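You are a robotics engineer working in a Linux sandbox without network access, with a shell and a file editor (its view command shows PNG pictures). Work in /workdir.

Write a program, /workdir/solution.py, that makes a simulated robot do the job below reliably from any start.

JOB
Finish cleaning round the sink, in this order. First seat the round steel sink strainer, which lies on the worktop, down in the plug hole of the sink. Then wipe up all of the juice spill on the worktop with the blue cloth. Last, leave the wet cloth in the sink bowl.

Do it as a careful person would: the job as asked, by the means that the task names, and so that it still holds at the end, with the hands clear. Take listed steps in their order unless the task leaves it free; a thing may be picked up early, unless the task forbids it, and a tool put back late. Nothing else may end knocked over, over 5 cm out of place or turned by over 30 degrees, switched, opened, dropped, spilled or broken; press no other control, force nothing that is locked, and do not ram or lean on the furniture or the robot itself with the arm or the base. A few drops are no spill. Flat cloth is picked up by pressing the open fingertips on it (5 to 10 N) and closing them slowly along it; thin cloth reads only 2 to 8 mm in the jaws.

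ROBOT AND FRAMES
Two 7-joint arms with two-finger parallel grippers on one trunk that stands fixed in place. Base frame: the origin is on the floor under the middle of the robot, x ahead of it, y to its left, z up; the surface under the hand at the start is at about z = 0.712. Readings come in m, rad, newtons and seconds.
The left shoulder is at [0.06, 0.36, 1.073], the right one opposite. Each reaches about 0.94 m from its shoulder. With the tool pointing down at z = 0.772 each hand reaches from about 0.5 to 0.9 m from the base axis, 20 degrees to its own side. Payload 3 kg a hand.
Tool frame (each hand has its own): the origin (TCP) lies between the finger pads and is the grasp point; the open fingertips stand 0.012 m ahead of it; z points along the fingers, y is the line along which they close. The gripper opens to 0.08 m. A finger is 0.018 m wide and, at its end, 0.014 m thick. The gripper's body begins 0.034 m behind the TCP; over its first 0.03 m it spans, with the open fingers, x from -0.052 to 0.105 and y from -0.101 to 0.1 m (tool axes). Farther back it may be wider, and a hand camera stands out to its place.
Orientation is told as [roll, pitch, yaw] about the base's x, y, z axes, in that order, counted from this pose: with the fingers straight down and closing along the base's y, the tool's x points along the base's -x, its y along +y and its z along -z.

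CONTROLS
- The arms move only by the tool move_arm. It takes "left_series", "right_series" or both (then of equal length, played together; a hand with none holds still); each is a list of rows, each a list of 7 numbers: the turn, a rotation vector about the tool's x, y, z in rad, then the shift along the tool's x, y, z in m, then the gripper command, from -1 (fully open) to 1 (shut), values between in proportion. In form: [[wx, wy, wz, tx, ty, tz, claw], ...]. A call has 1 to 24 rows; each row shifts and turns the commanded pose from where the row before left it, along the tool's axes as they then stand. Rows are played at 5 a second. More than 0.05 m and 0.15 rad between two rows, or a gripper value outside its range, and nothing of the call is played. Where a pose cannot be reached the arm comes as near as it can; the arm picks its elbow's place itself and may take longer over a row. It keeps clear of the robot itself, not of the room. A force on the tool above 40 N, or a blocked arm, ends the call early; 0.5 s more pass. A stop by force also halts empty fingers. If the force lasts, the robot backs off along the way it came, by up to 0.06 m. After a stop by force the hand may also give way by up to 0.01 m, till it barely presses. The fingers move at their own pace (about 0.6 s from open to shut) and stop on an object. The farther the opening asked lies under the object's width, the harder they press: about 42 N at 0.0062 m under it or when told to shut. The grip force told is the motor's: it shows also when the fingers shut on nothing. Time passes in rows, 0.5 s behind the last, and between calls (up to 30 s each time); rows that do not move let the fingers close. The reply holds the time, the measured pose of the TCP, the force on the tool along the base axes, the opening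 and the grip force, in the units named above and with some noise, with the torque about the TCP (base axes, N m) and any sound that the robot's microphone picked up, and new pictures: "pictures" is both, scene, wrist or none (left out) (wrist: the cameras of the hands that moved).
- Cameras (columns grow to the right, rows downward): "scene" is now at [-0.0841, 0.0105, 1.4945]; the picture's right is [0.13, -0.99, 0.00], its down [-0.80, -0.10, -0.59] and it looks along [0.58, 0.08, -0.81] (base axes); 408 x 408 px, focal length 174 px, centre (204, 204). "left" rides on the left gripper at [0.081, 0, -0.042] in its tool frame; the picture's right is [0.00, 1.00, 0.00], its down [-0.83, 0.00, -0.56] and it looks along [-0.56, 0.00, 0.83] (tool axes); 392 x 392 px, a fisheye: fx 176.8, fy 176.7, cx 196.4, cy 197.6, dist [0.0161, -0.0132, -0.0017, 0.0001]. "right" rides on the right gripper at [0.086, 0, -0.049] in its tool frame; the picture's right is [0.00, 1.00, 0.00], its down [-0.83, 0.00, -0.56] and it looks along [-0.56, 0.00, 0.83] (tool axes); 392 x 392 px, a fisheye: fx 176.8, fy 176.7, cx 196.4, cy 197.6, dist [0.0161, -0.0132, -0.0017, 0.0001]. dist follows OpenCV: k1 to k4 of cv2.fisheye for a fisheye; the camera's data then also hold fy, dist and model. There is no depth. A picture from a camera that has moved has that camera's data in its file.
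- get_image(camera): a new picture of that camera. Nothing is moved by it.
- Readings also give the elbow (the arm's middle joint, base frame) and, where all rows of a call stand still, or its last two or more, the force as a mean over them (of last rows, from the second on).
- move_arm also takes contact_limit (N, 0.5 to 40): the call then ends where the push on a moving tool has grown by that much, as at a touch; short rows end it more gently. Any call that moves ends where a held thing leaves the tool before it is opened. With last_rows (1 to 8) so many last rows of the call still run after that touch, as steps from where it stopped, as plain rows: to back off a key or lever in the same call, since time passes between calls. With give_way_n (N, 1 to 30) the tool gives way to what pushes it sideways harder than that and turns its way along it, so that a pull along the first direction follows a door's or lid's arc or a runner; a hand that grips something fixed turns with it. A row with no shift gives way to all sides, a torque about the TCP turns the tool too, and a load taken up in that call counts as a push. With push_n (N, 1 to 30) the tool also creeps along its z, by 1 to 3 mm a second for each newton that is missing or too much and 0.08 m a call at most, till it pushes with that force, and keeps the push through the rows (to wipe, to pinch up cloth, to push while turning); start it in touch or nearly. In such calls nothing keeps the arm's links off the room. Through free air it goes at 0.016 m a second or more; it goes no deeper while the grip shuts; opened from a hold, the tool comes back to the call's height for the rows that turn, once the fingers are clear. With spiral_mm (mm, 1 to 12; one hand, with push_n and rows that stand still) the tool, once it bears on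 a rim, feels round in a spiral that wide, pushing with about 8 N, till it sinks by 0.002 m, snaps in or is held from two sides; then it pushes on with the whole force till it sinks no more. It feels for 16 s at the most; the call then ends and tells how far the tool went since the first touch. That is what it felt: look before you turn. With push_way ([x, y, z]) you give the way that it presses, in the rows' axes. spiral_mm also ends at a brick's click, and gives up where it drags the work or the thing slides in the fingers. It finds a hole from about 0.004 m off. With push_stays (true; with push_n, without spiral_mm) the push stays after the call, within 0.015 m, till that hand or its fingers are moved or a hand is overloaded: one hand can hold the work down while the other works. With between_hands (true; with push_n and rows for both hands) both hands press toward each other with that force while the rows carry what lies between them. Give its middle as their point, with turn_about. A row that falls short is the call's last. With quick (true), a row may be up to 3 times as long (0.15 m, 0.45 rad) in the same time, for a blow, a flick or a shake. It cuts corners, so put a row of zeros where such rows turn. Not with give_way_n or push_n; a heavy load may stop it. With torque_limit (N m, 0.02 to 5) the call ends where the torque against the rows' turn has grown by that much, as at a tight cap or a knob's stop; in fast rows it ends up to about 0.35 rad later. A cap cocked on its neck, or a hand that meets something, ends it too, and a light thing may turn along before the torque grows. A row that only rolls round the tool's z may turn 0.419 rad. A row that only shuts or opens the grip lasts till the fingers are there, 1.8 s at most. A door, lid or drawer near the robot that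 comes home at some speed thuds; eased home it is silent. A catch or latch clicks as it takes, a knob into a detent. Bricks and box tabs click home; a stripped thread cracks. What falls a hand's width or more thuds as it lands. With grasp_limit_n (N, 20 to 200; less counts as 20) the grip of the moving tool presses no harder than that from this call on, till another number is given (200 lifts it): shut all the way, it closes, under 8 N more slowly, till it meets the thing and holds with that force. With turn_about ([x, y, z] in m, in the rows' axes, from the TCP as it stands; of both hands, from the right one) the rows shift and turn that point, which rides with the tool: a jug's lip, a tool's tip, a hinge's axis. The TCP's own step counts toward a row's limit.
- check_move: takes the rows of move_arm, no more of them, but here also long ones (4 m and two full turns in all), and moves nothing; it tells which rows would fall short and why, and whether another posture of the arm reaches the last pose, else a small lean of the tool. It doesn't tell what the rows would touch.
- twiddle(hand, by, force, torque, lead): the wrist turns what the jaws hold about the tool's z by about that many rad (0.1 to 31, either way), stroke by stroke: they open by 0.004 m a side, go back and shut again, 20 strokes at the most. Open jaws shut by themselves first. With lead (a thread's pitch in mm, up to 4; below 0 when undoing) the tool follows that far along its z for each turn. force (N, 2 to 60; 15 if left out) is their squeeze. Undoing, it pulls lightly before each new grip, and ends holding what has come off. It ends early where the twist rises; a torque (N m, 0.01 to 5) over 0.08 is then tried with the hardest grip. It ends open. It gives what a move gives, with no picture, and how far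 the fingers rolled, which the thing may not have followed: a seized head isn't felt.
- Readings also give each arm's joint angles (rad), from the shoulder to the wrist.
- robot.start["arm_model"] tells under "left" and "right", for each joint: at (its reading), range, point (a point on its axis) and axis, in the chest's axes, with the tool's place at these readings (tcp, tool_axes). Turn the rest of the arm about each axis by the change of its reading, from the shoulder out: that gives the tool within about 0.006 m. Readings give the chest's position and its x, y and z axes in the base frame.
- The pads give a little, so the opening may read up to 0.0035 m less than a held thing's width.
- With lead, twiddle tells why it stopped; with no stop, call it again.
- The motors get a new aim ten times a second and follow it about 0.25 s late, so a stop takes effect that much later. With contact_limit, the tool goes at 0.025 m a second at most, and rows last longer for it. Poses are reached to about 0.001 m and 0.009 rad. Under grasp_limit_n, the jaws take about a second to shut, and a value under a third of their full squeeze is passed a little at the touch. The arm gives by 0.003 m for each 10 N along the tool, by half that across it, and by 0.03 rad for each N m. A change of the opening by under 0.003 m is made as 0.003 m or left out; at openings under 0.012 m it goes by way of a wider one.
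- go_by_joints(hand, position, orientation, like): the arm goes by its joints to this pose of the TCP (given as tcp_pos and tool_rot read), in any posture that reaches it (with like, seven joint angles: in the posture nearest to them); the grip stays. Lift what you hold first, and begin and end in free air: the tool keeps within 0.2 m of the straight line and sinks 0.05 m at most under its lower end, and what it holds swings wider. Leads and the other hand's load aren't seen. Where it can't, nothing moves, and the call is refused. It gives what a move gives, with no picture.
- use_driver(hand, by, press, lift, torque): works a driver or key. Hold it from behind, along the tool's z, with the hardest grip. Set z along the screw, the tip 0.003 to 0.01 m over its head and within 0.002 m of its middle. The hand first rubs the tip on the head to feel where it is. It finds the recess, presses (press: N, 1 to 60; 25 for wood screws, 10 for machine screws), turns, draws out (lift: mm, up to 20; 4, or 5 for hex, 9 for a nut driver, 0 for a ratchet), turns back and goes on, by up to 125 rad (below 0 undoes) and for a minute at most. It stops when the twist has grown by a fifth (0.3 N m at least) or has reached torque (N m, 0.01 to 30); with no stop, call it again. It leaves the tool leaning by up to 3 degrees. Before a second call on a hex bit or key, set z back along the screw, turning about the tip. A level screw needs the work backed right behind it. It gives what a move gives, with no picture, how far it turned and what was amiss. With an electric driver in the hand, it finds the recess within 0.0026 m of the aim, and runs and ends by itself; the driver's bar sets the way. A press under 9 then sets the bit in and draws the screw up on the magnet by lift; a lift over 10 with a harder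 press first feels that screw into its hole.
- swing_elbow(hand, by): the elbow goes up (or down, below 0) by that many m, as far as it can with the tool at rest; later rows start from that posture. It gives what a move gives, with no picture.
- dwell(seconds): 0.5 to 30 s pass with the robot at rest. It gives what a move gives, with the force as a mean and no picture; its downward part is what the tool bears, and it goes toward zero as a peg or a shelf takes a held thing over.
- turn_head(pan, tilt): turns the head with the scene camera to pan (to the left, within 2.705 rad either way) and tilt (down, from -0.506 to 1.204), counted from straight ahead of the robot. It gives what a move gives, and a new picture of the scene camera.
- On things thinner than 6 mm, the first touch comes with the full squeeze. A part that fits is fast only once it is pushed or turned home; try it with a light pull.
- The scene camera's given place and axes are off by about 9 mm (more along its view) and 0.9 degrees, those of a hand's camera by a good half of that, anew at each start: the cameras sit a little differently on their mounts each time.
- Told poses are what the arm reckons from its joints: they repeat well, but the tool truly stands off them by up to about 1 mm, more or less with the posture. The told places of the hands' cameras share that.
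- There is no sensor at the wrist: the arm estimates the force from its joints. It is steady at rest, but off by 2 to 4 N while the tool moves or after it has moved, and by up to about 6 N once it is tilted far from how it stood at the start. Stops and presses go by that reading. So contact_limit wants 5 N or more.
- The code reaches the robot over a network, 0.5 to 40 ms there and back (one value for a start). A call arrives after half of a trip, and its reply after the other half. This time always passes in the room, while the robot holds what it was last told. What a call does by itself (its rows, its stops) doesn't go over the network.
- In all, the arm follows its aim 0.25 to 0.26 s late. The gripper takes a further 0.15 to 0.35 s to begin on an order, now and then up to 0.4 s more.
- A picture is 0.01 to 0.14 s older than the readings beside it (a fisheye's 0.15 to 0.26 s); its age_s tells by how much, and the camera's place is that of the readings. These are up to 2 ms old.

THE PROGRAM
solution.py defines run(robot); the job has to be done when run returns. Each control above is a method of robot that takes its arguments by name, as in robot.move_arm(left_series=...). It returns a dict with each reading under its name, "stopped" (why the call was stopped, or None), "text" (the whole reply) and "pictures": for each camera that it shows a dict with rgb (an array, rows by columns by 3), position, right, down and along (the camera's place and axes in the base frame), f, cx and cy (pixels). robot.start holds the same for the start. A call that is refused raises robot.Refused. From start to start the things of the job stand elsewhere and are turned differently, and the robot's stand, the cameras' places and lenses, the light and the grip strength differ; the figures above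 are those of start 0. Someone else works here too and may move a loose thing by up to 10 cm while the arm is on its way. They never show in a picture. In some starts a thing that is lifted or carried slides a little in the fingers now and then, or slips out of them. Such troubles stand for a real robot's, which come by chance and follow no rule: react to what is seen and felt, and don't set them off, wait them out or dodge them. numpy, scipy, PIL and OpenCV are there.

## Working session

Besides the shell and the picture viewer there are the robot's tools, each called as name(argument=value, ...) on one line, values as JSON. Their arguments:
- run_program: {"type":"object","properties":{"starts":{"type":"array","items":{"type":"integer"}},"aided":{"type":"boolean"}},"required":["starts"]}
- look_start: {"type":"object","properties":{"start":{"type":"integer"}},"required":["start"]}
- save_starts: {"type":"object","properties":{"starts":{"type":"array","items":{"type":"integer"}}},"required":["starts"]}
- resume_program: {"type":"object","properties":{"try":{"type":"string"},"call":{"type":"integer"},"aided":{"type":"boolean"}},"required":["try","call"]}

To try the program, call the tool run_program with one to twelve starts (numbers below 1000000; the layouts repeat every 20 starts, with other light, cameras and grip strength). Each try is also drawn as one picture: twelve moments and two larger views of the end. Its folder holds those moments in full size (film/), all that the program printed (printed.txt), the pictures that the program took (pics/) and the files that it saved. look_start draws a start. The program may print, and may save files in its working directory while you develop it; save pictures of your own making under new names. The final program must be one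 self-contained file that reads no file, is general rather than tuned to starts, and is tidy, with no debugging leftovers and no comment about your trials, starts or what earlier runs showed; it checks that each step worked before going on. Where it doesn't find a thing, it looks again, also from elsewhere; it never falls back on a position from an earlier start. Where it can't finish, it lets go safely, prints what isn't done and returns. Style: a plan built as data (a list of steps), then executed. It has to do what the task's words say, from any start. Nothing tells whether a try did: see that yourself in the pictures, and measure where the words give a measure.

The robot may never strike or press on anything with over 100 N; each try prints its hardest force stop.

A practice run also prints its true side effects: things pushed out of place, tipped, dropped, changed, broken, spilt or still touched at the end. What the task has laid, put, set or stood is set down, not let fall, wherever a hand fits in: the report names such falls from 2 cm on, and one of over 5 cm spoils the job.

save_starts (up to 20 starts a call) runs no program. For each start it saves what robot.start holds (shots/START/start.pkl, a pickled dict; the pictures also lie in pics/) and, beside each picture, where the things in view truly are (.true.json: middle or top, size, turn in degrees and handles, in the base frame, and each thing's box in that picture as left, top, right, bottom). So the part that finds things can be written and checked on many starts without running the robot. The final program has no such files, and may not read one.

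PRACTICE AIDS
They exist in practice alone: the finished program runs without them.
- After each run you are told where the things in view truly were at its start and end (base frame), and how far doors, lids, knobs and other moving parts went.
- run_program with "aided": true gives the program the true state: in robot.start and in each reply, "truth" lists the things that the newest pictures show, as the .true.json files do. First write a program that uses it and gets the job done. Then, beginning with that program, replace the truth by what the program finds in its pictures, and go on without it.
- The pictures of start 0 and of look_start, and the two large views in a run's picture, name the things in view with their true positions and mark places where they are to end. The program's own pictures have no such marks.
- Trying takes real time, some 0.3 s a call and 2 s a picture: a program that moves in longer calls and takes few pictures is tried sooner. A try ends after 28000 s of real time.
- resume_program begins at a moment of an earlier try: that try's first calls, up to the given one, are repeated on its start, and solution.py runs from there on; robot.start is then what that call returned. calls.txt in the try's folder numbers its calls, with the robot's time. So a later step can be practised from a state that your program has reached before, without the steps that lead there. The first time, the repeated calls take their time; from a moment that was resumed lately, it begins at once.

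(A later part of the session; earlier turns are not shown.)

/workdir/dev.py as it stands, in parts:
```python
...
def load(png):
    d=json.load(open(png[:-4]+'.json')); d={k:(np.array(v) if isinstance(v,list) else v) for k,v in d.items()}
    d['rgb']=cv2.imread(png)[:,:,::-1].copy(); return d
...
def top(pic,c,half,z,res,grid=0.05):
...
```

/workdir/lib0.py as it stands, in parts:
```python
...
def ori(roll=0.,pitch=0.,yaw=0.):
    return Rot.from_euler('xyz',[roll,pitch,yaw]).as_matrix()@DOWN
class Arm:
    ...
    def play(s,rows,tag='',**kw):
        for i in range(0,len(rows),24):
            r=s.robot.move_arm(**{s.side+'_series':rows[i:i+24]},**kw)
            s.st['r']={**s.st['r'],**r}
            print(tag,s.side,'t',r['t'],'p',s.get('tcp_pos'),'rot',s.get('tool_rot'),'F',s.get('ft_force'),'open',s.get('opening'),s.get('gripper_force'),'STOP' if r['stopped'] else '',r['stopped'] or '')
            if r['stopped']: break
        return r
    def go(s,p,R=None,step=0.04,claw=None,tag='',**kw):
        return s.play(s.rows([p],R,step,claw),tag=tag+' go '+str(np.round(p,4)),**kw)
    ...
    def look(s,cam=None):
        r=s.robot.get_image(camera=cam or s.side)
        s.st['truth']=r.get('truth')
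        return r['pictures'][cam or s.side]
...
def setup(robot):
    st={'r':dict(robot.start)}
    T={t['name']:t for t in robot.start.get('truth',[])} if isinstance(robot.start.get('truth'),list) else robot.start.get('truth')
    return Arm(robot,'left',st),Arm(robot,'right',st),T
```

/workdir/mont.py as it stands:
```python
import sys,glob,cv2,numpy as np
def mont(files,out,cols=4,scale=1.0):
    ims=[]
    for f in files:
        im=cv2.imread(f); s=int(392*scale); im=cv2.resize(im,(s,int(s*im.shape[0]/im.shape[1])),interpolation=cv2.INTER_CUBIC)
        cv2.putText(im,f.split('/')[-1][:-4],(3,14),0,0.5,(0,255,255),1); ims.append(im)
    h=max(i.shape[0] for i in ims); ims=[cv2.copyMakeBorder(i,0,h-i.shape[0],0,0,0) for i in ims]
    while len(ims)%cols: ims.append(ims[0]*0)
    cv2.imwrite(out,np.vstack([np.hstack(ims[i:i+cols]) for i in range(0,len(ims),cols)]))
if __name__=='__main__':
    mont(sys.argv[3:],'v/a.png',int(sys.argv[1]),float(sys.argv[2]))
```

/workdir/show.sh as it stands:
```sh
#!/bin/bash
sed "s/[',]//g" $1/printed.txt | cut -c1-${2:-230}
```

run_program(starts=[0], aided=true)

```text
start 0: the program ran to its end; ended at 44 s after 39 calls; force stops 0; side effects: strainer is still touched; picture: runs/004_start0/film.png
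truly, at the start (base frame, m): sink strainer middle [0.505, 0.427, 0.865], turned 92.0 degrees; plug hole top [0.658, -0.15, 0.682], turned -90.0 degrees; blue cloth middle [0.394, -0.003, 0.856], its own corners [[0.345, 0.11, 0.851], [0.347, 0.092, 0.86], [0.361, 0.107, 0.857], [0.359, 0.102, 0.855]], 27% lying open; sink bowl top [0.676, -0.117, 0.712], turned -90.0 degrees; tap spout middle [0.829, -0.318, 1.123], turned to 0.0 degrees (shut 0.0, open 100.0); tap lever middle [0.82, -0.351, 0.944], turned to -0.0 degrees (shut 0.0, open 24.0)
truly, at the end (base frame, m): sink strainer middle [0.451, -0.501, 1.036], turned 93.0 degrees; plug hole top [0.658, -0.15, 0.682], turned -90.0 degrees; blue cloth middle [0.394, -0.003, 0.856], its own corners [[0.345, 0.11, 0.851], [0.347, 0.092, 0.86], [0.361, 0.107, 0.857], [0.359, 0.102, 0.855]], 27% lying open; sink bowl top [0.676, -0.117, 0.712], turned -90.0 degrees; tap lever middle [0.82, -0.351, 0.944], turned to -0.0 degrees (shut 0.0, open 24.0); sponge middle [0.705, 0.895, 0.866]; tap spout middle [0.829, -0.318, 1.123], turned to 0.0 degrees (shut 0.0, open 100.0)
truly, parts that move: tap spout turns from 0 (shut) to 100 (open) degrees: 0 at the start, 0 to 0 on the way, 0 at the end; tap lever turns from 0 (shut) to 24 (open) degrees: -0 at the start, -0 to -0 on the way, -0 at the end
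0.0  
   TRUTH {'centre': [0.458, 0.21, 0.866], 'yaw': 92.0, 'tilt': 1, 'foot_top_z': [0.85, 0.882], 'handles': [[0.458, 0.21, 0.877]]}
grip right t 25.4 p [0.458, 0.2096, 0.879] rot [0.005, -0.001, -0.002] F [-0.5, -1.1, 4.5] open 0.0136 42.1  
   TRUTH {'centre': [0.459, 0.21, 0.865], 'yaw': 93.0, 'tilt': 0, 'foot_top_z': [0.85, 0.881], 'handles': [[0.459, 0.21, 0.877]]}
 go [0.458 0.21  0.9  ] right t 26.6 p [0.458, 0.2101, 0.8986] rot [-0.005, -0.002, -0.002] F [-0.4, -0.5, -1.7] open 0.0136 42.1  
   TRUTH {'centre': [0.459, 0.21, 0.885], 'yaw': 93.0, 'tilt': 1, 'foot_top_z': [0.869, 0.901], 'handles': [[0.459, 0.21, 0.897]]}
 go [ 0.658 -0.15   0.91 ] right t 31.3 p [0.6581, -0.1493, 0.9092] rot [-0.004, 0.007, 0.0] F [-0.4, 1.3, -0.5] open 0.0136 42.4  
   TRUTH {'centre': [0.659, -0.149, 0.896], 'yaw': 93.0, 'tilt': 1, 'foot_top_z': [0.88, 0.912], 'handles': [[0.659, -0.149, 0.907]]}
 go [ 0.658 -0.15   0.75 ] right t 33.5 p [0.6589, -0.149, 0.7504] rot [0.005, -0.001, 0.0] F [-0.4, -1.1, -0.1] open 0.0136 42.2  
   TRUTH {'centre': [0.66, -0.148, 0.737], 'yaw': 93.0, 'tilt': 0, 'foot_top_z': [0.722, 0.753], 'handles': [[0.66, -0.148, 0.749]]}
 go [ 0.658 -0.15   0.7  ] right t 36.4 p [0.6576, -0.1494, 0.7109] rot [0.005, -0.003, 0.0] F [0.2, -0.7, 1.1] open 0.0136 42.0 STOP stopped in row 12 (right hand): the force on the tool changed by as much as was asked; the commanded pose now lies on the row's line, as far along as the tool got
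   TRUTH {'centre': [0.659, -0.149, 0.698], 'yaw': 93.0, 'tilt': 0, 'foot_top_z': [0.682, 0.713], 'handles': [[0.659, -0.149, 0.709]]}
grip right t 37.8 p [0.6576, -0.1494, 0.7109] rot [0.005, -0.003, 0.0] F [0.2, -0.7, 1.2] open 0.0312 0.0  
   TRUTH {'centre': [0.659, -0.149, 0.697], 'yaw': 93.0, 'tilt': 0, 'foot_top_z': [0.682, 0.713], 'handles': [[0.659, -0.149, 0.709]]}
 go [ 0.658 -0.15   0.78 ] right t 39.1 p [0.6582, -0.1501, 0.7802] rot [-0.003, 0.0, 0.0] F [-0.1, -1.2, -0.5] open 0.0312 0.0  
   TRUTH {'centre': [0.659, -0.15, 0.767], 'yaw': 93.0, 'tilt': 1, 'foot_top_z': [0.751, 0.783], 'handles': [[0.659, -0.15, 0.778]]}
 go [ 0.658 -0.15   1.   ] right t 40.9 p [0.6576, -0.1496, 0.9994] rot [-0.003, 0.0, 0.0] F [0.1, 0.1, -1.2] open 0.0312 0.2  
   TRUTH {'centre': [0.659, -0.149, 0.986], 'yaw': 93.0, 'tilt': 1, 'foot_top_z': [0.97, 1.002], 'handles': [[0.659, -0.149, 0.997]]}
 go [ 0.45 -0.5   1.05] right t 43.6 p [0.4502, -0.5014, 1.0495] rot [0.004, -0.003, 0.004] F [0.8, -0.1, -0.5] open 0.0312 0.0
```

```bash
cd /workdir; ./show.sh runs/004_start0 | head -28; ls runs/004_start0/pics/*.png | wc -l; python3 mont.py 4 1.0 $(ls runs/004_start0/pics/*.png | grep -v 000_ | sed -n '3,5p;8p;11,13p;15,19p')
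```

```text
 go [0.505 0.427 0.93 ] left t 1.5 p [0.5047 0.4275 0.9297] rot [-0.002 0.0 -0.002] F [0.6 -0.4 -1.6] open 0.032 0.2  
   TRUTH {centre: [0.505 0.427 0.865] yaw: 92.0 tilt: 0 foot_top_z: [0.85 0.881] handles: [[0.505 0.427 0.877]]}
 go [0.505 0.427 0.878] left t 4.4 p [0.5052 0.4268 0.8801] rot [-0.002 0.0 -0.002] F [1.8 0.5 -0.7] open 0.032 0.1 STOP stopped in row 6 (left hand): the force on the tool changed by as much as was asked; the commanded pose now l
   TRUTH {centre: [0.505 0.427 0.866] yaw: 92.0 tilt: 1 foot_top_z: [0.85 0.882] handles: [[0.505 0.427 0.877]]}
grip left t 6.4 p [0.5052 0.4268 0.8801] rot [-0.002 0.0 -0.002] F [1.7 0.6 -1.1] open 0.0136 42.0  
   TRUTH {centre: [0.505 0.426 0.866] yaw: 92.0 tilt: 0 foot_top_z: [0.85 0.881] handles: [[0.505 0.426 0.877]]}
 go [0.505 0.427 0.9  ] left t 7.3 p [0.505 0.4265 0.9007] rot [-0.002 0.0 -0.002] F [0.0 0.8 -1.8] open 0.0136 42.5  
   TRUTH {centre: [0.505 0.426 0.886] yaw: 92.0 tilt: 0 foot_top_z: [0.87 0.902] handles: [[0.505 0.426 0.897]]}
 go [0.458 0.21  0.9  ] left t 10.3 p [0.4591 0.2105 0.8974] rot [0.005 0.002 0.0] F [1.9 0.7 -0.4] open 0.0136 41.6  
   TRUTH {centre: [0.459 0.21 0.883] yaw: 92.0 tilt: 0 foot_top_z: [0.867 0.899] handles: [[0.459 0.21 0.894]]}
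 go [0.458 0.21  0.87 ] left t 12.1 p [0.4588 0.2103 0.8801] rot [0.005 0.002 0.002] F [0.0 -0.4 -0.7] open 0.0136 42.0 STOP stopped in row 6 (left hand): the force on the tool changed by as much as was asked; the commanded pose n
   TRUTH {centre: [0.458 0.21 0.866] yaw: 92.0 tilt: 0 foot_top_z: [0.85 0.881] handles: [[0.459 0.21 0.877]]}
grip left t 13.5 p [0.4587 0.2103 0.8801] rot [0.005 0.002 0.002] F [0.3 -0.4 -1.2] open 0.032 0.1  
   TRUTH {centre: [0.458 0.21 0.865] yaw: 92.0 tilt: 0 foot_top_z: [0.85 0.881] handles: [[0.458 0.21 0.877]]}
 go [0.458 0.21  0.95 ] left t 14.4 p [0.4572 0.2101 0.9503] rot [-0.005 -0.002 0.002] F [-0.3 0.4 -1.8] open 0.032 0.1  
   TRUTH {centre: [0.458 0.21 0.865] yaw: 92.0 tilt: 0 foot_top_z: [0.85 0.881] handles: [[0.458 0.21 0.877]]}
 go [0.45 0.65 1.1 ] left t 17.4 p [0.4495 0.6494 1.1012] rot [-0.003 -0.002 -0.002] F [1.6 -0.2 -1.7] open 0.032 0.0  
 go [0.458 0.21  1.   ] right t 20.1 p [0.4577 0.21 1.0003] rot [-0.003 0.0 -0.003] F [-0.2 -0.6 0.1] open 0.032 0.0  
 go [0.458 0.21  0.93 ] right t 21.2 p [0.4577 0.2106 0.9301] rot [0.002 0.0 0.007] F [0.5 -0.2 -0.3] open 0.032 0.1  
   TRUTH {centre: [0.458 0.21 0.865] yaw: 92.0 tilt: 0 foot_top_z: [0.85 0.881] handles: [[0.458 0.21 0.877]]}
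 go [0.458 0.21  0.878] right t 23.9 p [0.4579 0.2104 0.8803] rot [0.005 -0.001 -0.002] F [-0.4 -0.9 4.9] open 0.032 0.0  
   TRUTH {centre: [0.458 0.21 0.866] yaw: 92.0 tilt: 1 foot_top_z: [0.85 0.882] handles: [[0.458 0.21 0.877]]}
grip right t 25.4 p [0.458 0.2096 0.879] rot [0.005 -0.001 -0.002] F [-0.5 -1.1 4.5] open 0.0136 42.1  
   TRUTH {centre: [0.459 0.21 0.865] yaw: 93.0 tilt: 0 foot_top_z: [0.85 0.881] handles: [[0.459 0.21 0.877]]}
 go [0.458 0.21  0.9  ] right t 26.6 p [0.458 0.2101 0.8986] rot [-0.005 -0.002 -0.002] F [-0.4 -0.5 -1.7] open 0.0136 42.1  
   TRUTH {centre: [0.459 0.21 0.885] yaw: 93.0 tilt: 1 foot_top_z: [0.869 0.901] handles: [[0.459 0.21 0.897]]}
 go [ 0.658 -0.15   0.91 ] right t 31.3 p [0.6581 -0.1493 0.9092] rot [-0.004 0.007 0.0] F [-0.4 1.3 -0.5] open 0.0136 42.4  
   TRUTH {centre: [0.659 -0.149 0.896] yaw: 93.0 tilt: 1 foot_top_z: [0.88 0.912] handles: [[0.659 -0.149 0.907]]}
21
```

View /workdir/v/a.png

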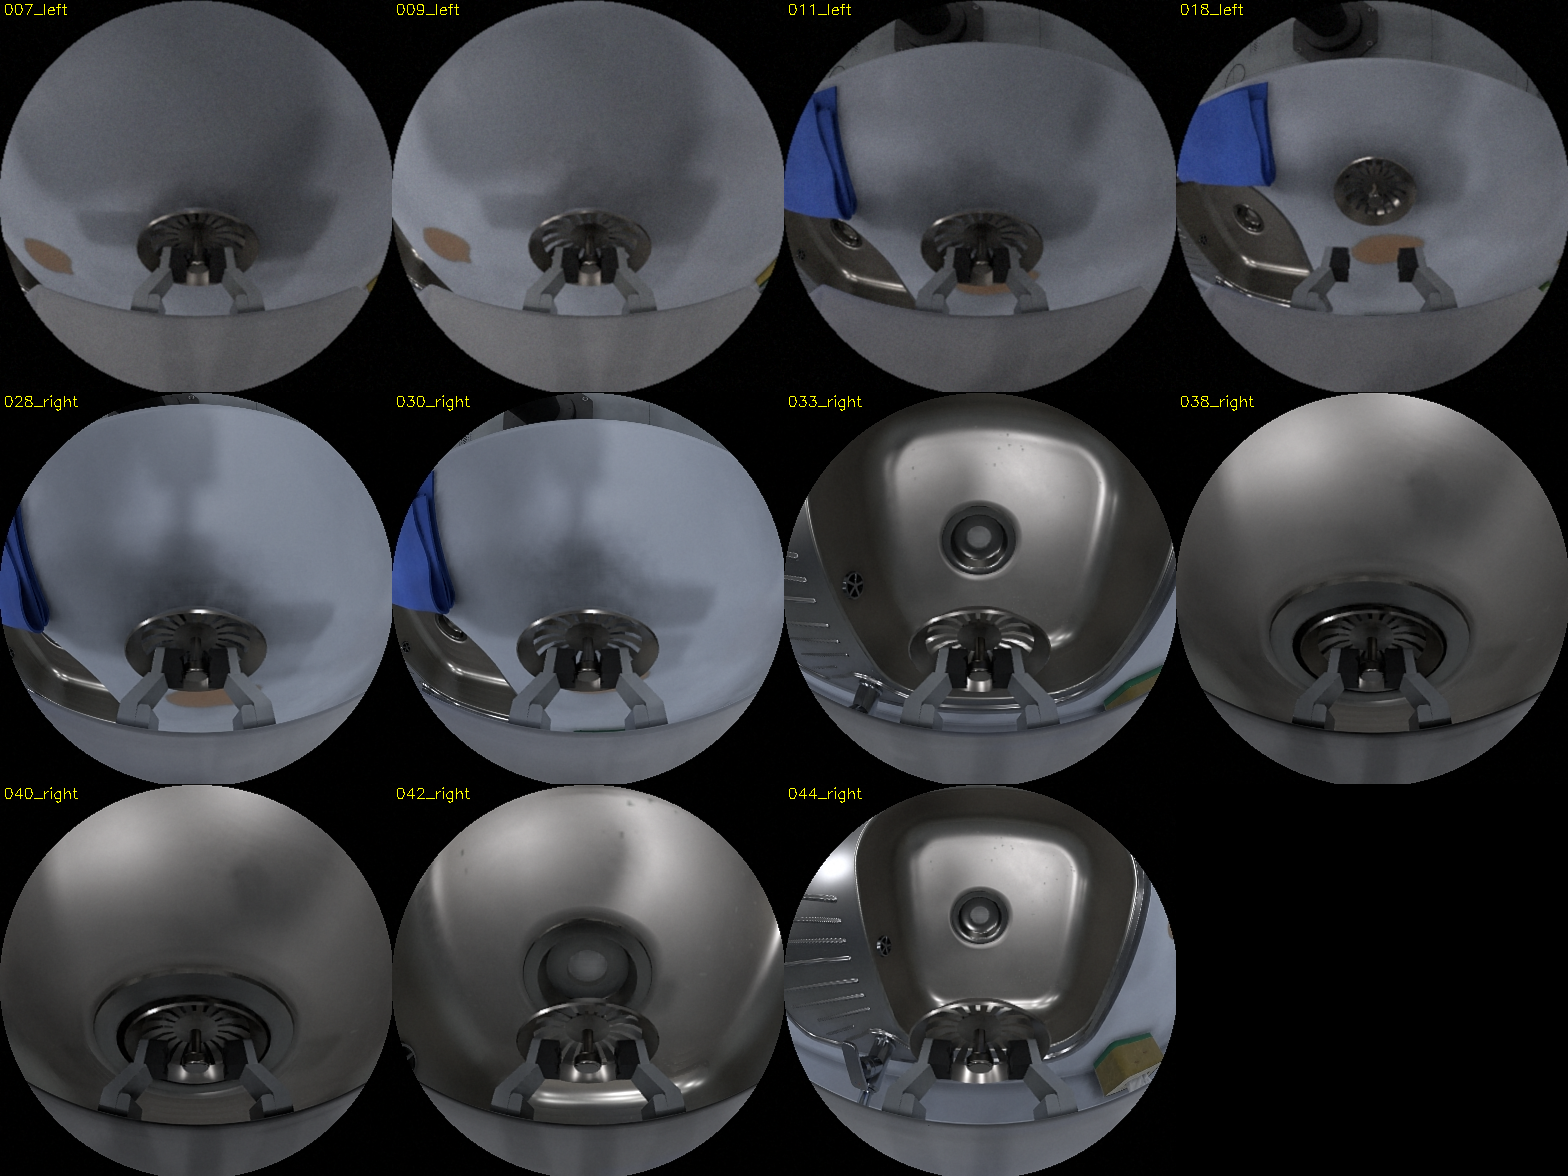

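```bash
cd /workdir; python3 -c "
from dev import *
p=load('runs/002_start0/pics/016_left.png'); q=load('runs/002_start0/pics/014_left.png')
a=top(p,(0.55,0.22),0.15,0.85,0.0005); b=top(q,(0.42,0.0),0.15,0.858,0.0005)
cv2.imwrite('v/a.png',np.hstack([a,b]))
"
cat > e3.py <<'EOF'
def tr(A,name='blue cloth',cam=None):
    A.look(cam)
    for t in A.st['truth']:
        if t['name']==name:
            print('   TRUTH',{k:v for k,v in t.items() if k not in('box','corners','size','name')}); return t
def run(robot):
    L,R,T=setup(robot)
    H=np.array(T['plug hole']['top']); C=np.array(T['blue cloth']['centre'])
    R.go([0.45,-0.55,1.1],ori())
    L.go([C[0],C[1],0.95],ori()); C=np.array(tr(L)['centre'])
    L.go([C[0],C[1],0.90],ori())
    L.go([C[0],C[1],0.855],ori(),step=0.005,contact_limit=6); tr(L)
    rows=[[0,0,0,0,0,0,-1]]*3+[[0,0,0,0,0,0,c] for c in np.linspace(-1,1,16)]+[[0,0,0,0,0,0,1]]*3
    L.claw=1.
    r=L.play(rows,push_n=7,tag='pinch'); print(r['text'][:300]); tr(L)
    L.go([C[0],C[1],0.92],ori(),step=0.015); tr(L); tr(L,cam='scene')
    L.go([C[0],C[1],1.05],ori(),step=0.02); tr(L); tr(L,cam='scene')
    P=H[:2]+[-0.085,0.37]
    L.go([P[0],P[1],1.05],ori(),step=0.03); tr(L); tr(L,cam='scene')
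    L.go([P[0],P[1],0.90],ori(),step=0.02); tr(L); tr(L,cam='scene')
    L.go([P[0],P[1],0.86],ori(),step=0.005,contact_limit=6); tr(L); tr(L,cam='scene')
    L.play([[0,0,0,0,0,0,1]]*10,push_n=6,tag='press')
    L.go([P[0],P[1],1.05],ori(),step=0.02); tr(L); tr(L,cam='scene')
EOF
cat lib0.py e3.py > solution.py
```

```text
(no output)
```

View /workdir/v/a.png

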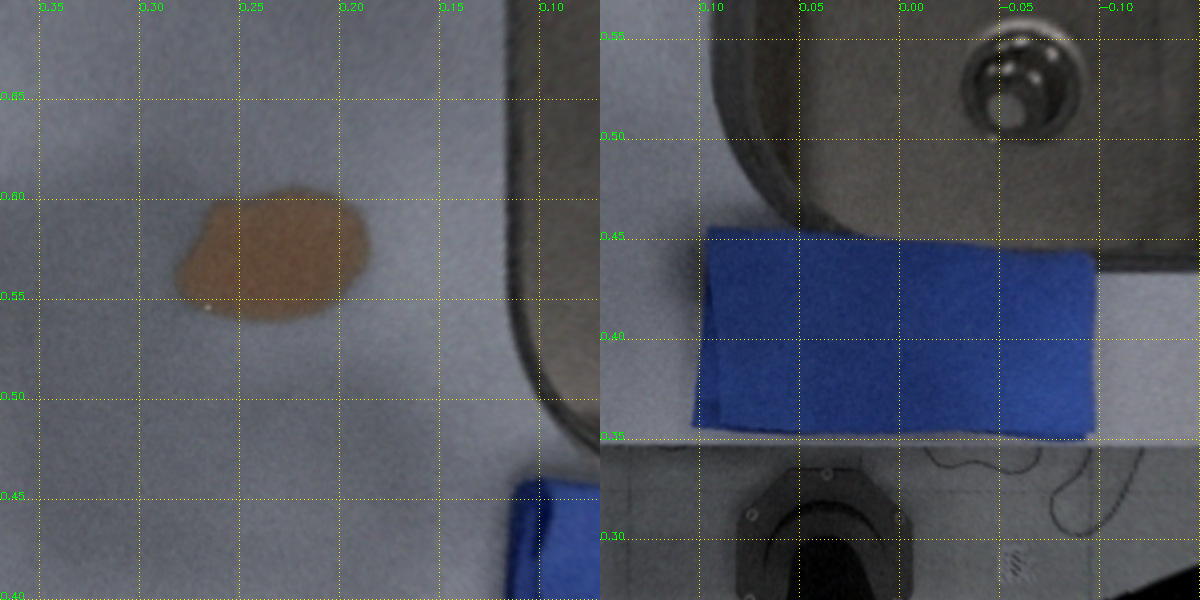

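run_program(starts=[0], aided=true)

```text
start 0: the program ran to its end; ended at 37 s after 27 calls; force stops 0; side effects: blue cloth is still touched; blue cloth was laid on the spill, not wiped over it; picture: runs/005_start0/film.png
truly, at the start (base frame, m): sink strainer middle [0.505, 0.427, 0.865], turned 92.0 degrees; plug hole top [0.658, -0.15, 0.682], turned -90.0 degrees; blue cloth middle [0.394, -0.003, 0.856], its own corners [[0.345, 0.11, 0.851], [0.347, 0.092, 0.86], [0.361, 0.107, 0.857], [0.359, 0.102, 0.855]], 27% lying open; sink bowl top [0.676, -0.117, 0.712], turned -90.0 degrees; tap spout middle [0.829, -0.318, 1.123], turned to 0.0 degrees (shut 0.0, open 100.0); tap lever middle [0.82, -0.351, 0.944], turned to -0.0 degrees (shut 0.0, open 24.0)
truly, at the end (base frame, m): sink strainer middle [0.505, 0.427, 0.865], turned 92.0 degrees; plug hole top [0.658, -0.15, 0.682], turned -90.0 degrees; blue cloth middle [0.572, 0.219, 1.015], its own corners [[0.522, 0.235, 0.952], [0.527, 0.245, 0.981], [0.541, 0.233, 0.963], [0.538, 0.231, 0.962]], 8% lying open; sink bowl top [0.676, -0.117, 0.712], turned -90.0 degrees; tissue box lid middle [0.942, 0.268, 0.954], turned -90.0 degrees; tissue middle [0.942, 0.271, 0.955], its own corners [[0.916, 0.339, 0.929], [0.945, 0.233, 0.927], [0.934, 0.216, 1.025], [0.955, 0.336, 0.972]], 24% lying open; tissue box middle [0.942, 0.268, 0.903], turned -90.0 degrees; tap spout middle [0.829, -0.318, 1.123], turned to 0.0 degrees (shut 0.0, open 100.0); tap lever middle [0.82, -0.351, 0.944], turned to -0.0 degrees (shut 0.0, open 24.0)
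truly, parts that move: tap spout turns from 0 (shut) to 100 (open) degrees: 0 at the start, 0 to 0 on the way, 0 at the end; tap lever turns from 0 (shut) to 24 (open) degrees: -0 at the start, -0 to -0 on the way, -0 at the end
 0.965], [0.357, 0.011, 0.965]], 'lies_open': 0.09}
   TRUTH {'centre': [0.394, -0.004, 1.018], 'top_z': 1.072, 'own_corners': [[0.343, 0.008, 0.953], [0.349, 0.026, 0.985], [0.362, 0.018, 0.965], [0.357, 0.01, 0.965]], 'lies_open': 0.09}
 go [0.573 0.22  1.05 ] left t 27.8 p [0.5733, 0.2202, 1.0496] rot [0.004, 0.0, -0.002] F [-0.6, 0.1, -1.8] open 0.01 40.3  
   TRUTH {'centre': [0.573, 0.22, 1.017], 'top_z': 1.072, 'own_corners': [[0.522, 0.232, 0.952], [0.528, 0.249, 0.985], [0.541, 0.242, 0.965], [0.536, 0.234, 0.965]], 'lies_open': 0.09}
   TRUTH {'centre': [0.573, 0.22, 1.017], 'top_z': 1.072, 'own_corners': [[0.522, 0.232, 0.952], [0.528, 0.249, 0.985], [0.541, 0.242, 0.965], [0.536, 0.234, 0.965]], 'lies_open': 0.09}
 go [0.573 0.22  0.9  ] left t 30.0 p [0.5732, 0.2192, 0.9002] rot [-0.003, 0.002, -0.003] F [0.7, -0.6, -1.4] open 0.01 40.6  
   TRUTH {'centre': [0.573, 0.218, 0.877], 'top_z': 0.923, 'own_corners': [[0.521, 0.232, 0.851], [0.529, 0.273, 0.858], [0.541, 0.241, 0.851], [0.537, 0.23, 0.854]], 'lies_open': 0.13}
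   TRUTH {'centre': [0.573, 0.218, 0.877], 'top_z': 0.923, 'own_corners': [[0.521, 0.232, 0.851], [0.529, 0.273, 0.858], [0.541, 0.241, 0.851], [0.537, 0.23, 0.854]], 'lies_open': 0.13}
 go [0.573 0.22  0.86 ] left t 31.9 p [0.5735, 0.2194, 0.8829] rot [-0.003, 0.0, -0.003] F [0.7, 0.5, 1.8] open 0.01 40.4 STOP stopped in row 7 (left hand): the force on the tool changed by as much as was asked; the commanded pose now lies on the row's line, as far along as the tool got
   TRUTH {'centre': [0.573, 0.219, 0.869], 'top_z': 0.909, 'own_corners': [[0.521, 0.232, 0.851], [0.531, 0.281, 0.861], [0.541, 0.241, 0.851], [0.537, 0.23, 0.853]], 'lies_open': 0.14}
   TRUTH {'centre': [0.573, 0.219, 0.869], 'top_z': 0.909, 'own_corners': [[0.521, 0.232, 0.851], [0.531, 0.281, 0.861], [0.541, 0.241, 0.851], [0.537, 0.23, 0.853]], 'lies_open': 0.14}
press left t 34.5 p [0.5737, 0.2194, 0.8814] rot [-0.003, -0.002, -0.003] F [0.0, 0.6, 6.2] open 0.01 40.4  
 go [0.573 0.22  1.05 ] left t 36.8 p [0.5726, 0.2195, 1.047] rot [0.002, 0.0, 0.005] F [0.5, 0.2, -1.9] open 0.01 40.8  
   TRUTH {'centre': [0.573, 0.219, 1.015], 'top_z': 1.069, 'own_corners': [[0.522, 0.236, 0.952], [0.527, 0.245, 0.981], [0.54, 0.233, 0.962], [0.538, 0.231, 0.962]], 'lies_open': 0.08}
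   TRUTH {'centre': [0.572, 0.219, 1.015], 'top_z': 1.069, 'own_corners': [[0.522, 0.235, 0.952], [0.527, 0.245, 0.981], [0.541, 0.233, 0.962], [0.538, 0.231, 0.962]], 'lies_open': 0.08}
```

```bash
cd /workdir; ./show.sh runs/005_start0 200 | grep -v -E '^(left|right)_' | head -16; python3 mont.py 4 1.0 $(ls runs/005_start0/pics/*.png | grep -v 000_ | sed -n '2,6p;9,15p')
```

```text
 go [ 0.45 -0.55  1.1 ] right t 3.0 p [0.4501 -0.5505 1.0994] rot [0.003 0.0 0.0] F [0.1 0.5 1.2] open 0.08 0.1  
 go [ 0.394 -0.003  0.95 ] left t 6.2 p [0.3939 -0.0019 0.9505] rot [0.0 0.0 0.002] F [1.3 0.5 -1.0] open 0.08 0.1  
   TRUTH {centre: [0.394 -0.003 0.856] top_z: 0.873 own_corners: [[0.345 0.11 0.851] [0.347 0.092 0.86] [0.361 0.107 0.857] [0.359 0.102 0.855]] lies_open: 0.27}
 go [ 0.394 -0.003  0.9  ] left t 7.2 p [0.3935 -0.0034 0.9011] rot [0.002 0.0 0.002] F [-0.2 0.4 -0.9] open 0.08 0.1  
 go [ 0.394 -0.003  0.855] left t 9.5 p [0.395 -0.0038 0.8698] rot [0.0 0.0 0.0] F [-0.5 0.8 1.1] open 0.08 0.1 STOP stopped in row 9 (left hand): the force on the tool changed by as much as was asked
   TRUTH {centre: [0.394 -0.003 0.856] top_z: 0.873 own_corners: [[0.345 0.11 0.851] [0.348 0.091 0.86] [0.362 0.107 0.857] [0.359 0.102 0.855]] lies_open: 0.27}
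pinch left t 20.9 p [0.3953 -0.004 0.8694] rot [-0.003 -0.003 -0.003] F [0.8 -0.2 7.1] open 0.01 40.4  
t: 20.9
   TRUTH {centre: [0.395 -0.004 0.861] top_z: 0.894 own_corners: [[0.348 0.076 0.851] [0.351 0.058 0.861] [0.363 0.071 0.857] [0.361 0.067 0.855]] lies_open: 0.18}
 go [ 0.394 -0.003  0.92 ] left t 23.2 p [0.3929 -0.0036 0.9164] rot [0.0 0.005 0.0] F [0.5 -0.5 -2.5] open 0.01 40.6  
   TRUTH {centre: [0.393 -0.003 0.889] top_z: 0.939 own_corners: [[0.342 0.055 0.851] [0.346 0.038 0.862] [0.358 0.051 0.855] [0.356 0.047 0.854]] lies_open: 0.14}
   TRUTH {centre: [0.393 -0.003 0.889] top_z: 0.939 own_corners: [[0.342 0.055 0.851] [0.346 0.038 0.862] [0.358 0.051 0.855] [0.356 0.047 0.854]] lies_open: 0.14}
 go [ 0.394 -0.003  1.05 ] left t 25.1 p [0.3942 -0.0029 1.0502] rot [0.0 -0.003 0.0] F [0.5 1.4 -2.4] open 0.01 40.5  
   TRUTH {centre: [0.394 -0.004 1.018] top_z: 1.072 own_corners: [[0.343 0.008 0.953] [0.349 0.026 0.985] [0.362 0.018 0.965] [0.357 0.011 0.965]] lies_open: 0.09}
   TRUTH {centre: [0.394 -0.004 1.018] top_z: 1.072 own_corners: [[0.343 0.008 0.953] [0.349 0.026 0.985] [0.362 0.018 0.965] [0.357 0.01 0.965]] lies_open: 0.09}
 go [0.573 0.22  1.05 ] left t 27.8 p [0.5733 0.2202 1.0496] rot [0.004 0.0 -0.002] F [-0.6 0.1 -1.8] open 0.01 40.3  
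```

View /workdir/v/a.png

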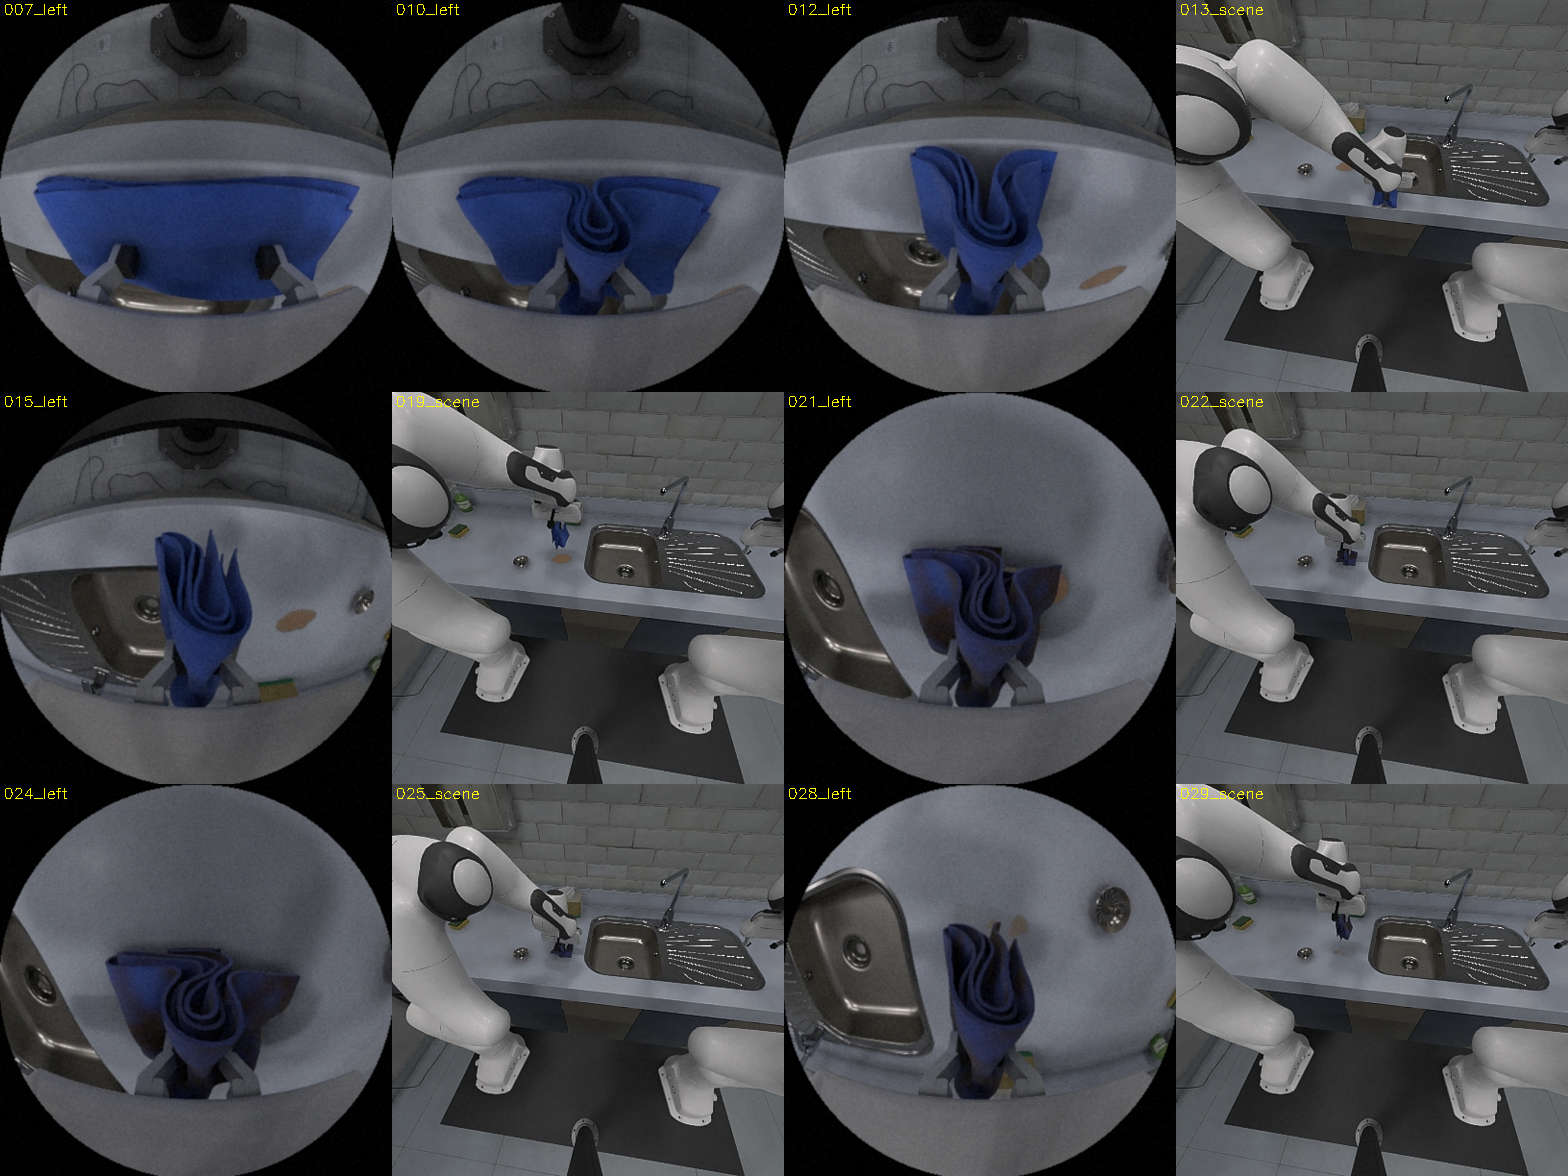

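```bash
cd /workdir; cat runs/005_start0/calls.txt | tr '\n' ';'
cat > e4.py <<'EOF'
def tr(A,name='blue cloth',cam=None):
    A.look(cam)
    for t in A.st['truth']:
        if t['name']==name:
            print('   TRUTH',t['centre'],t['top_z'],t['corners'],t['lies_open']); return t
def run(robot):
    L,R,T=setup(robot); L.claw=1.
    P=np.array([0.57,0.23])
    L.go([P[0],P[1]+0.11,1.0],ori(),step=0.04)
    L.go([P[0],P[1]+0.11,0.90],ori(),step=0.02)
    L.go([P[0],P[1]+0.11,0.86],ori(),step=0.005,contact_limit=6); tr(L)
    z=L.p[2]
    L.play(L.rows([[P[0],P[1]-0.06,z]],step=0.012),push_n=5,tag='stroke'); tr(L)
    L.go([P[0],P[1]-0.06,1.0],ori(),step=0.03)
    L.go([P[0]+0.12,P[1]-0.06,1.0],ori(),step=0.03); tr(L); tr(L,cam='scene')
    L.go([P[0],P[1]+0.11,1.0],ori(),step=0.04)
    L.go([P[0],P[1]+0.11,0.90],ori(),step=0.02)
    L.go([P[0],P[1]+0.11,0.86],ori(),step=0.005,contact_limit=6); tr(L)
    z=L.p[2]
    L.play(L.rows([[P[0],P[1]-0.06,z]],step=0.012),push_n=5,tag='stroke'); tr(L)
    z=L.p[2]
    L.play(L.rows([[P[0],P[1]+0.1,z]],step=0.012),push_n=5,tag='stroke'); tr(L)
    L.go([P[0],P[1]+0.1,1.0],ori(),step=0.03)
    L.go([P[0]+0.12,P[1]+0.06,1.0],ori(),step=0.03); tr(L); tr(L,cam='scene')
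EOF
cat lib0.py e4.py > solution.py
```

```text
1 3.0 s move_arm;2 6.2 s move_arm;3 6.3 s get_image;4 7.2 s move_arm;5 9.5 s move_arm;6 9.5 s get_image;7 20.9 s move_arm;8 20.9 s get_image;9 23.2 s move_arm;10 23.2 s get_image;11 23.2 s get_image;12 25.1 s move_arm;13 25.2 s get_image;14 25.2 s get_image;15 27.8 s move_arm;16 27.9 s get_image;17 27.9 s get_image;18 30.0 s move_arm;19 30.0 s get_image;20 30.1 s get_image;21 31.9 s move_arm;22 31.9 s get_image;23 32.0 s get_image;24 34.5 s move_arm;25 36.8 s move_arm;26 36.9 s get_image;27 36.9 s get_image;
```

resume_program(try="005_start0", call=14, aided=true)

```text
start 0: the program ran to its end; ended at 55 s after 22 calls; force stops 0; side effects: blue cloth is still touched; picture: runs/006_start0/film.png
truly, at the start (base frame, m): sink strainer middle [0.505, 0.427, 0.865], turned 92.0 degrees; plug hole top [0.658, -0.15, 0.682], turned -90.0 degrees; blue cloth middle [0.394, -0.003, 0.856], its own corners [[0.345, 0.11, 0.851], [0.347, 0.092, 0.86], [0.361, 0.107, 0.857], [0.359, 0.102, 0.855]], 27% lying open; sink bowl top [0.676, -0.117, 0.712], turned -90.0 degrees; tap spout middle [0.829, -0.318, 1.123], turned to 0.0 degrees (shut 0.0, open 100.0); tap lever middle [0.82, -0.351, 0.944], turned to -0.0 degrees (shut 0.0, open 24.0)
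truly, at the end (base frame, m): sink strainer middle [0.505, 0.427, 0.865], turned 92.0 degrees; plug hole top [0.658, -0.15, 0.682], turned -90.0 degrees; blue cloth middle [0.691, 0.292, 0.967], its own corners [[0.638, 0.304, 0.904], [0.646, 0.322, 0.936], [0.66, 0.31, 0.916], [0.653, 0.304, 0.915]], 8% lying open; sink bowl top [0.676, -0.117, 0.712], turned -90.0 degrees; tissue middle [0.942, 0.271, 0.955], its own corners [[0.916, 0.339, 0.929], [0.945, 0.233, 0.927], [0.934, 0.216, 1.025], [0.955, 0.336, 0.972]], 24% lying open; tissue box lid middle [0.942, 0.268, 0.954], turned -90.0 degrees; tissue box middle [0.942, 0.268, 0.903], turned -90.0 degrees; tap spout middle [0.829, -0.318, 1.123], turned to 0.0 degrees (shut 0.0, open 100.0); tap lever middle [0.82, -0.351, 0.944], turned to -0.0 degrees (shut 0.0, open 24.0)
truly, parts that move: tap spout turns from 0 (shut) to 100 (open) degrees: 0 at the start, 0 to 0 on the way, 0 at the end; tap lever turns from 0 (shut) to 24 (open) degrees: -0 at the start, -0 to -0 on the way, -0 at the end
0.866] 0.902 [[0.619, 0.275, 0.851], [0.622, 0.393, 0.852], [0.531, 0.402, 0.867], [0.518, 0.27, 0.857]] 0.16
stroke left t 35.1 p [0.5696, 0.1701, 0.8735] rot [-0.003, 0.002, -0.007] F [-0.6, 2.8, 4.6] open 0.01 39.8  
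   TRUTH [0.569, 0.165, 0.864] 0.899 [[0.626, 0.237, 0.851], [0.54, 0.243, 0.862], [0.518, 0.101, 0.857], [0.62, 0.11, 0.851]] 0.16
 go [0.57 0.17 1.  ] left t 36.7 p [0.5691, 0.1697, 0.9977] rot [-0.003, 0.0, -0.002] F [0.3, -0.2, -2.1] open 0.01 40.1  
 go [0.69 0.17 1.  ] left t 38.2 p [0.6903, 0.1703, 1.0002] rot [-0.003, 0.002, 0.003] F [-0.6, 0.3, -1.9] open 0.01 40.8  
   TRUTH [0.691, 0.17, 0.968] 1.023 [[0.739, 0.146, 0.93], [0.74, 0.215, 0.936], [0.646, 0.201, 0.936], [0.64, 0.142, 0.926]] 0.08
   TRUTH [0.69, 0.17, 0.968] 1.023 [[0.739, 0.145, 0.931], [0.741, 0.215, 0.936], [0.646, 0.201, 0.936], [0.64, 0.141, 0.926]] 0.08
 go [0.57 0.34 1.  ] left t 40.8 p [0.5704, 0.339, 1.0001] rot [0.002, 0.0, 0.0] F [0.1, 0.3, -1.1] open 0.01 40.6  
 go [0.57 0.34 0.9 ] left t 43.3 p [0.5698, 0.3409, 0.9007] rot [0.002, 0.0, 0.0] F [-0.7, 0.3, -1.9] open 0.01 40.4  
 go [0.57 0.34 0.86] left t 45.0 p [0.5699, 0.3406, 0.8831] rot [0.002, -0.002, 0.0] F [0.6, 1.1, 1.3] open 0.01 40.4 STOP stopped in row 6 (left hand): the force on the tool changed by as much as was asked; the commanded pose now lies on the row's line, as far along as the tool got
   TRUTH [0.57, 0.342, 0.87] 0.909 [[0.613, 0.303, 0.859], [0.62, 0.394, 0.852], [0.527, 0.4, 0.862], [0.524, 0.289, 0.869]] 0.13
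stroke left t 48.6 p [0.5707, 0.1708, 0.8784] rot [0.007, -0.002, 0.0] F [-0.8, 3.4, 5.7] open 0.01 40.3  
   TRUTH [0.571, 0.182, 0.867] 0.905 [[0.625, 0.24, 0.863], [0.521, 0.252, 0.851], [0.524, 0.129, 0.87], [0.611, 0.146, 0.881]] 0.14
stroke left t 52.0 p [0.5702, 0.3277, 0.8744] rot [0.0, -0.003, -0.001] F [0.2, -2.4, 5.5] open 0.01 40.2  
   TRUTH [0.571, 0.332, 0.864] 0.9 [[0.627, 0.394, 0.864], [0.519, 0.402, 0.851], [0.529, 0.271, 0.862], [0.611, 0.279, 0.858]] 0.16
 go [0.57 0.33 1.  ] left t 53.5 p [0.5693, 0.3316, 0.9972] rot [0.002, 0.002, 0.0] F [1.2, 0.7, -0.6] open 0.01 40.4  
 go [0.69 0.29 1.  ] left t 55.1 p [0.6903, 0.2907, 0.9996] rot [0.002, 0.0, 0.0] F [-1.1, 0.2, -1.5] open 0.01 40.4  
   TRUTH [0.691, 0.291, 0.967] 1.022 [[0.747, 0.329, 0.931], [0.646, 0.321, 0.935], [0.64, 0.264, 0.926], [0.739, 0.264, 0.932]] 0.08
   TRUTH [0.691, 0.292, 0.967] 1.022 [[0.747, 0.329, 0.931], [0.646, 0.321, 0.935], [0.64, 0.265, 0.926], [0.739, 0.265, 0.932]] 0.08
```

```bash
cd /workdir; python3 mont.py 3 1.3 $(ls runs/006_start0/pics/*.png | grep -v 000_ | tail -9)
```

```text
(no output)
```

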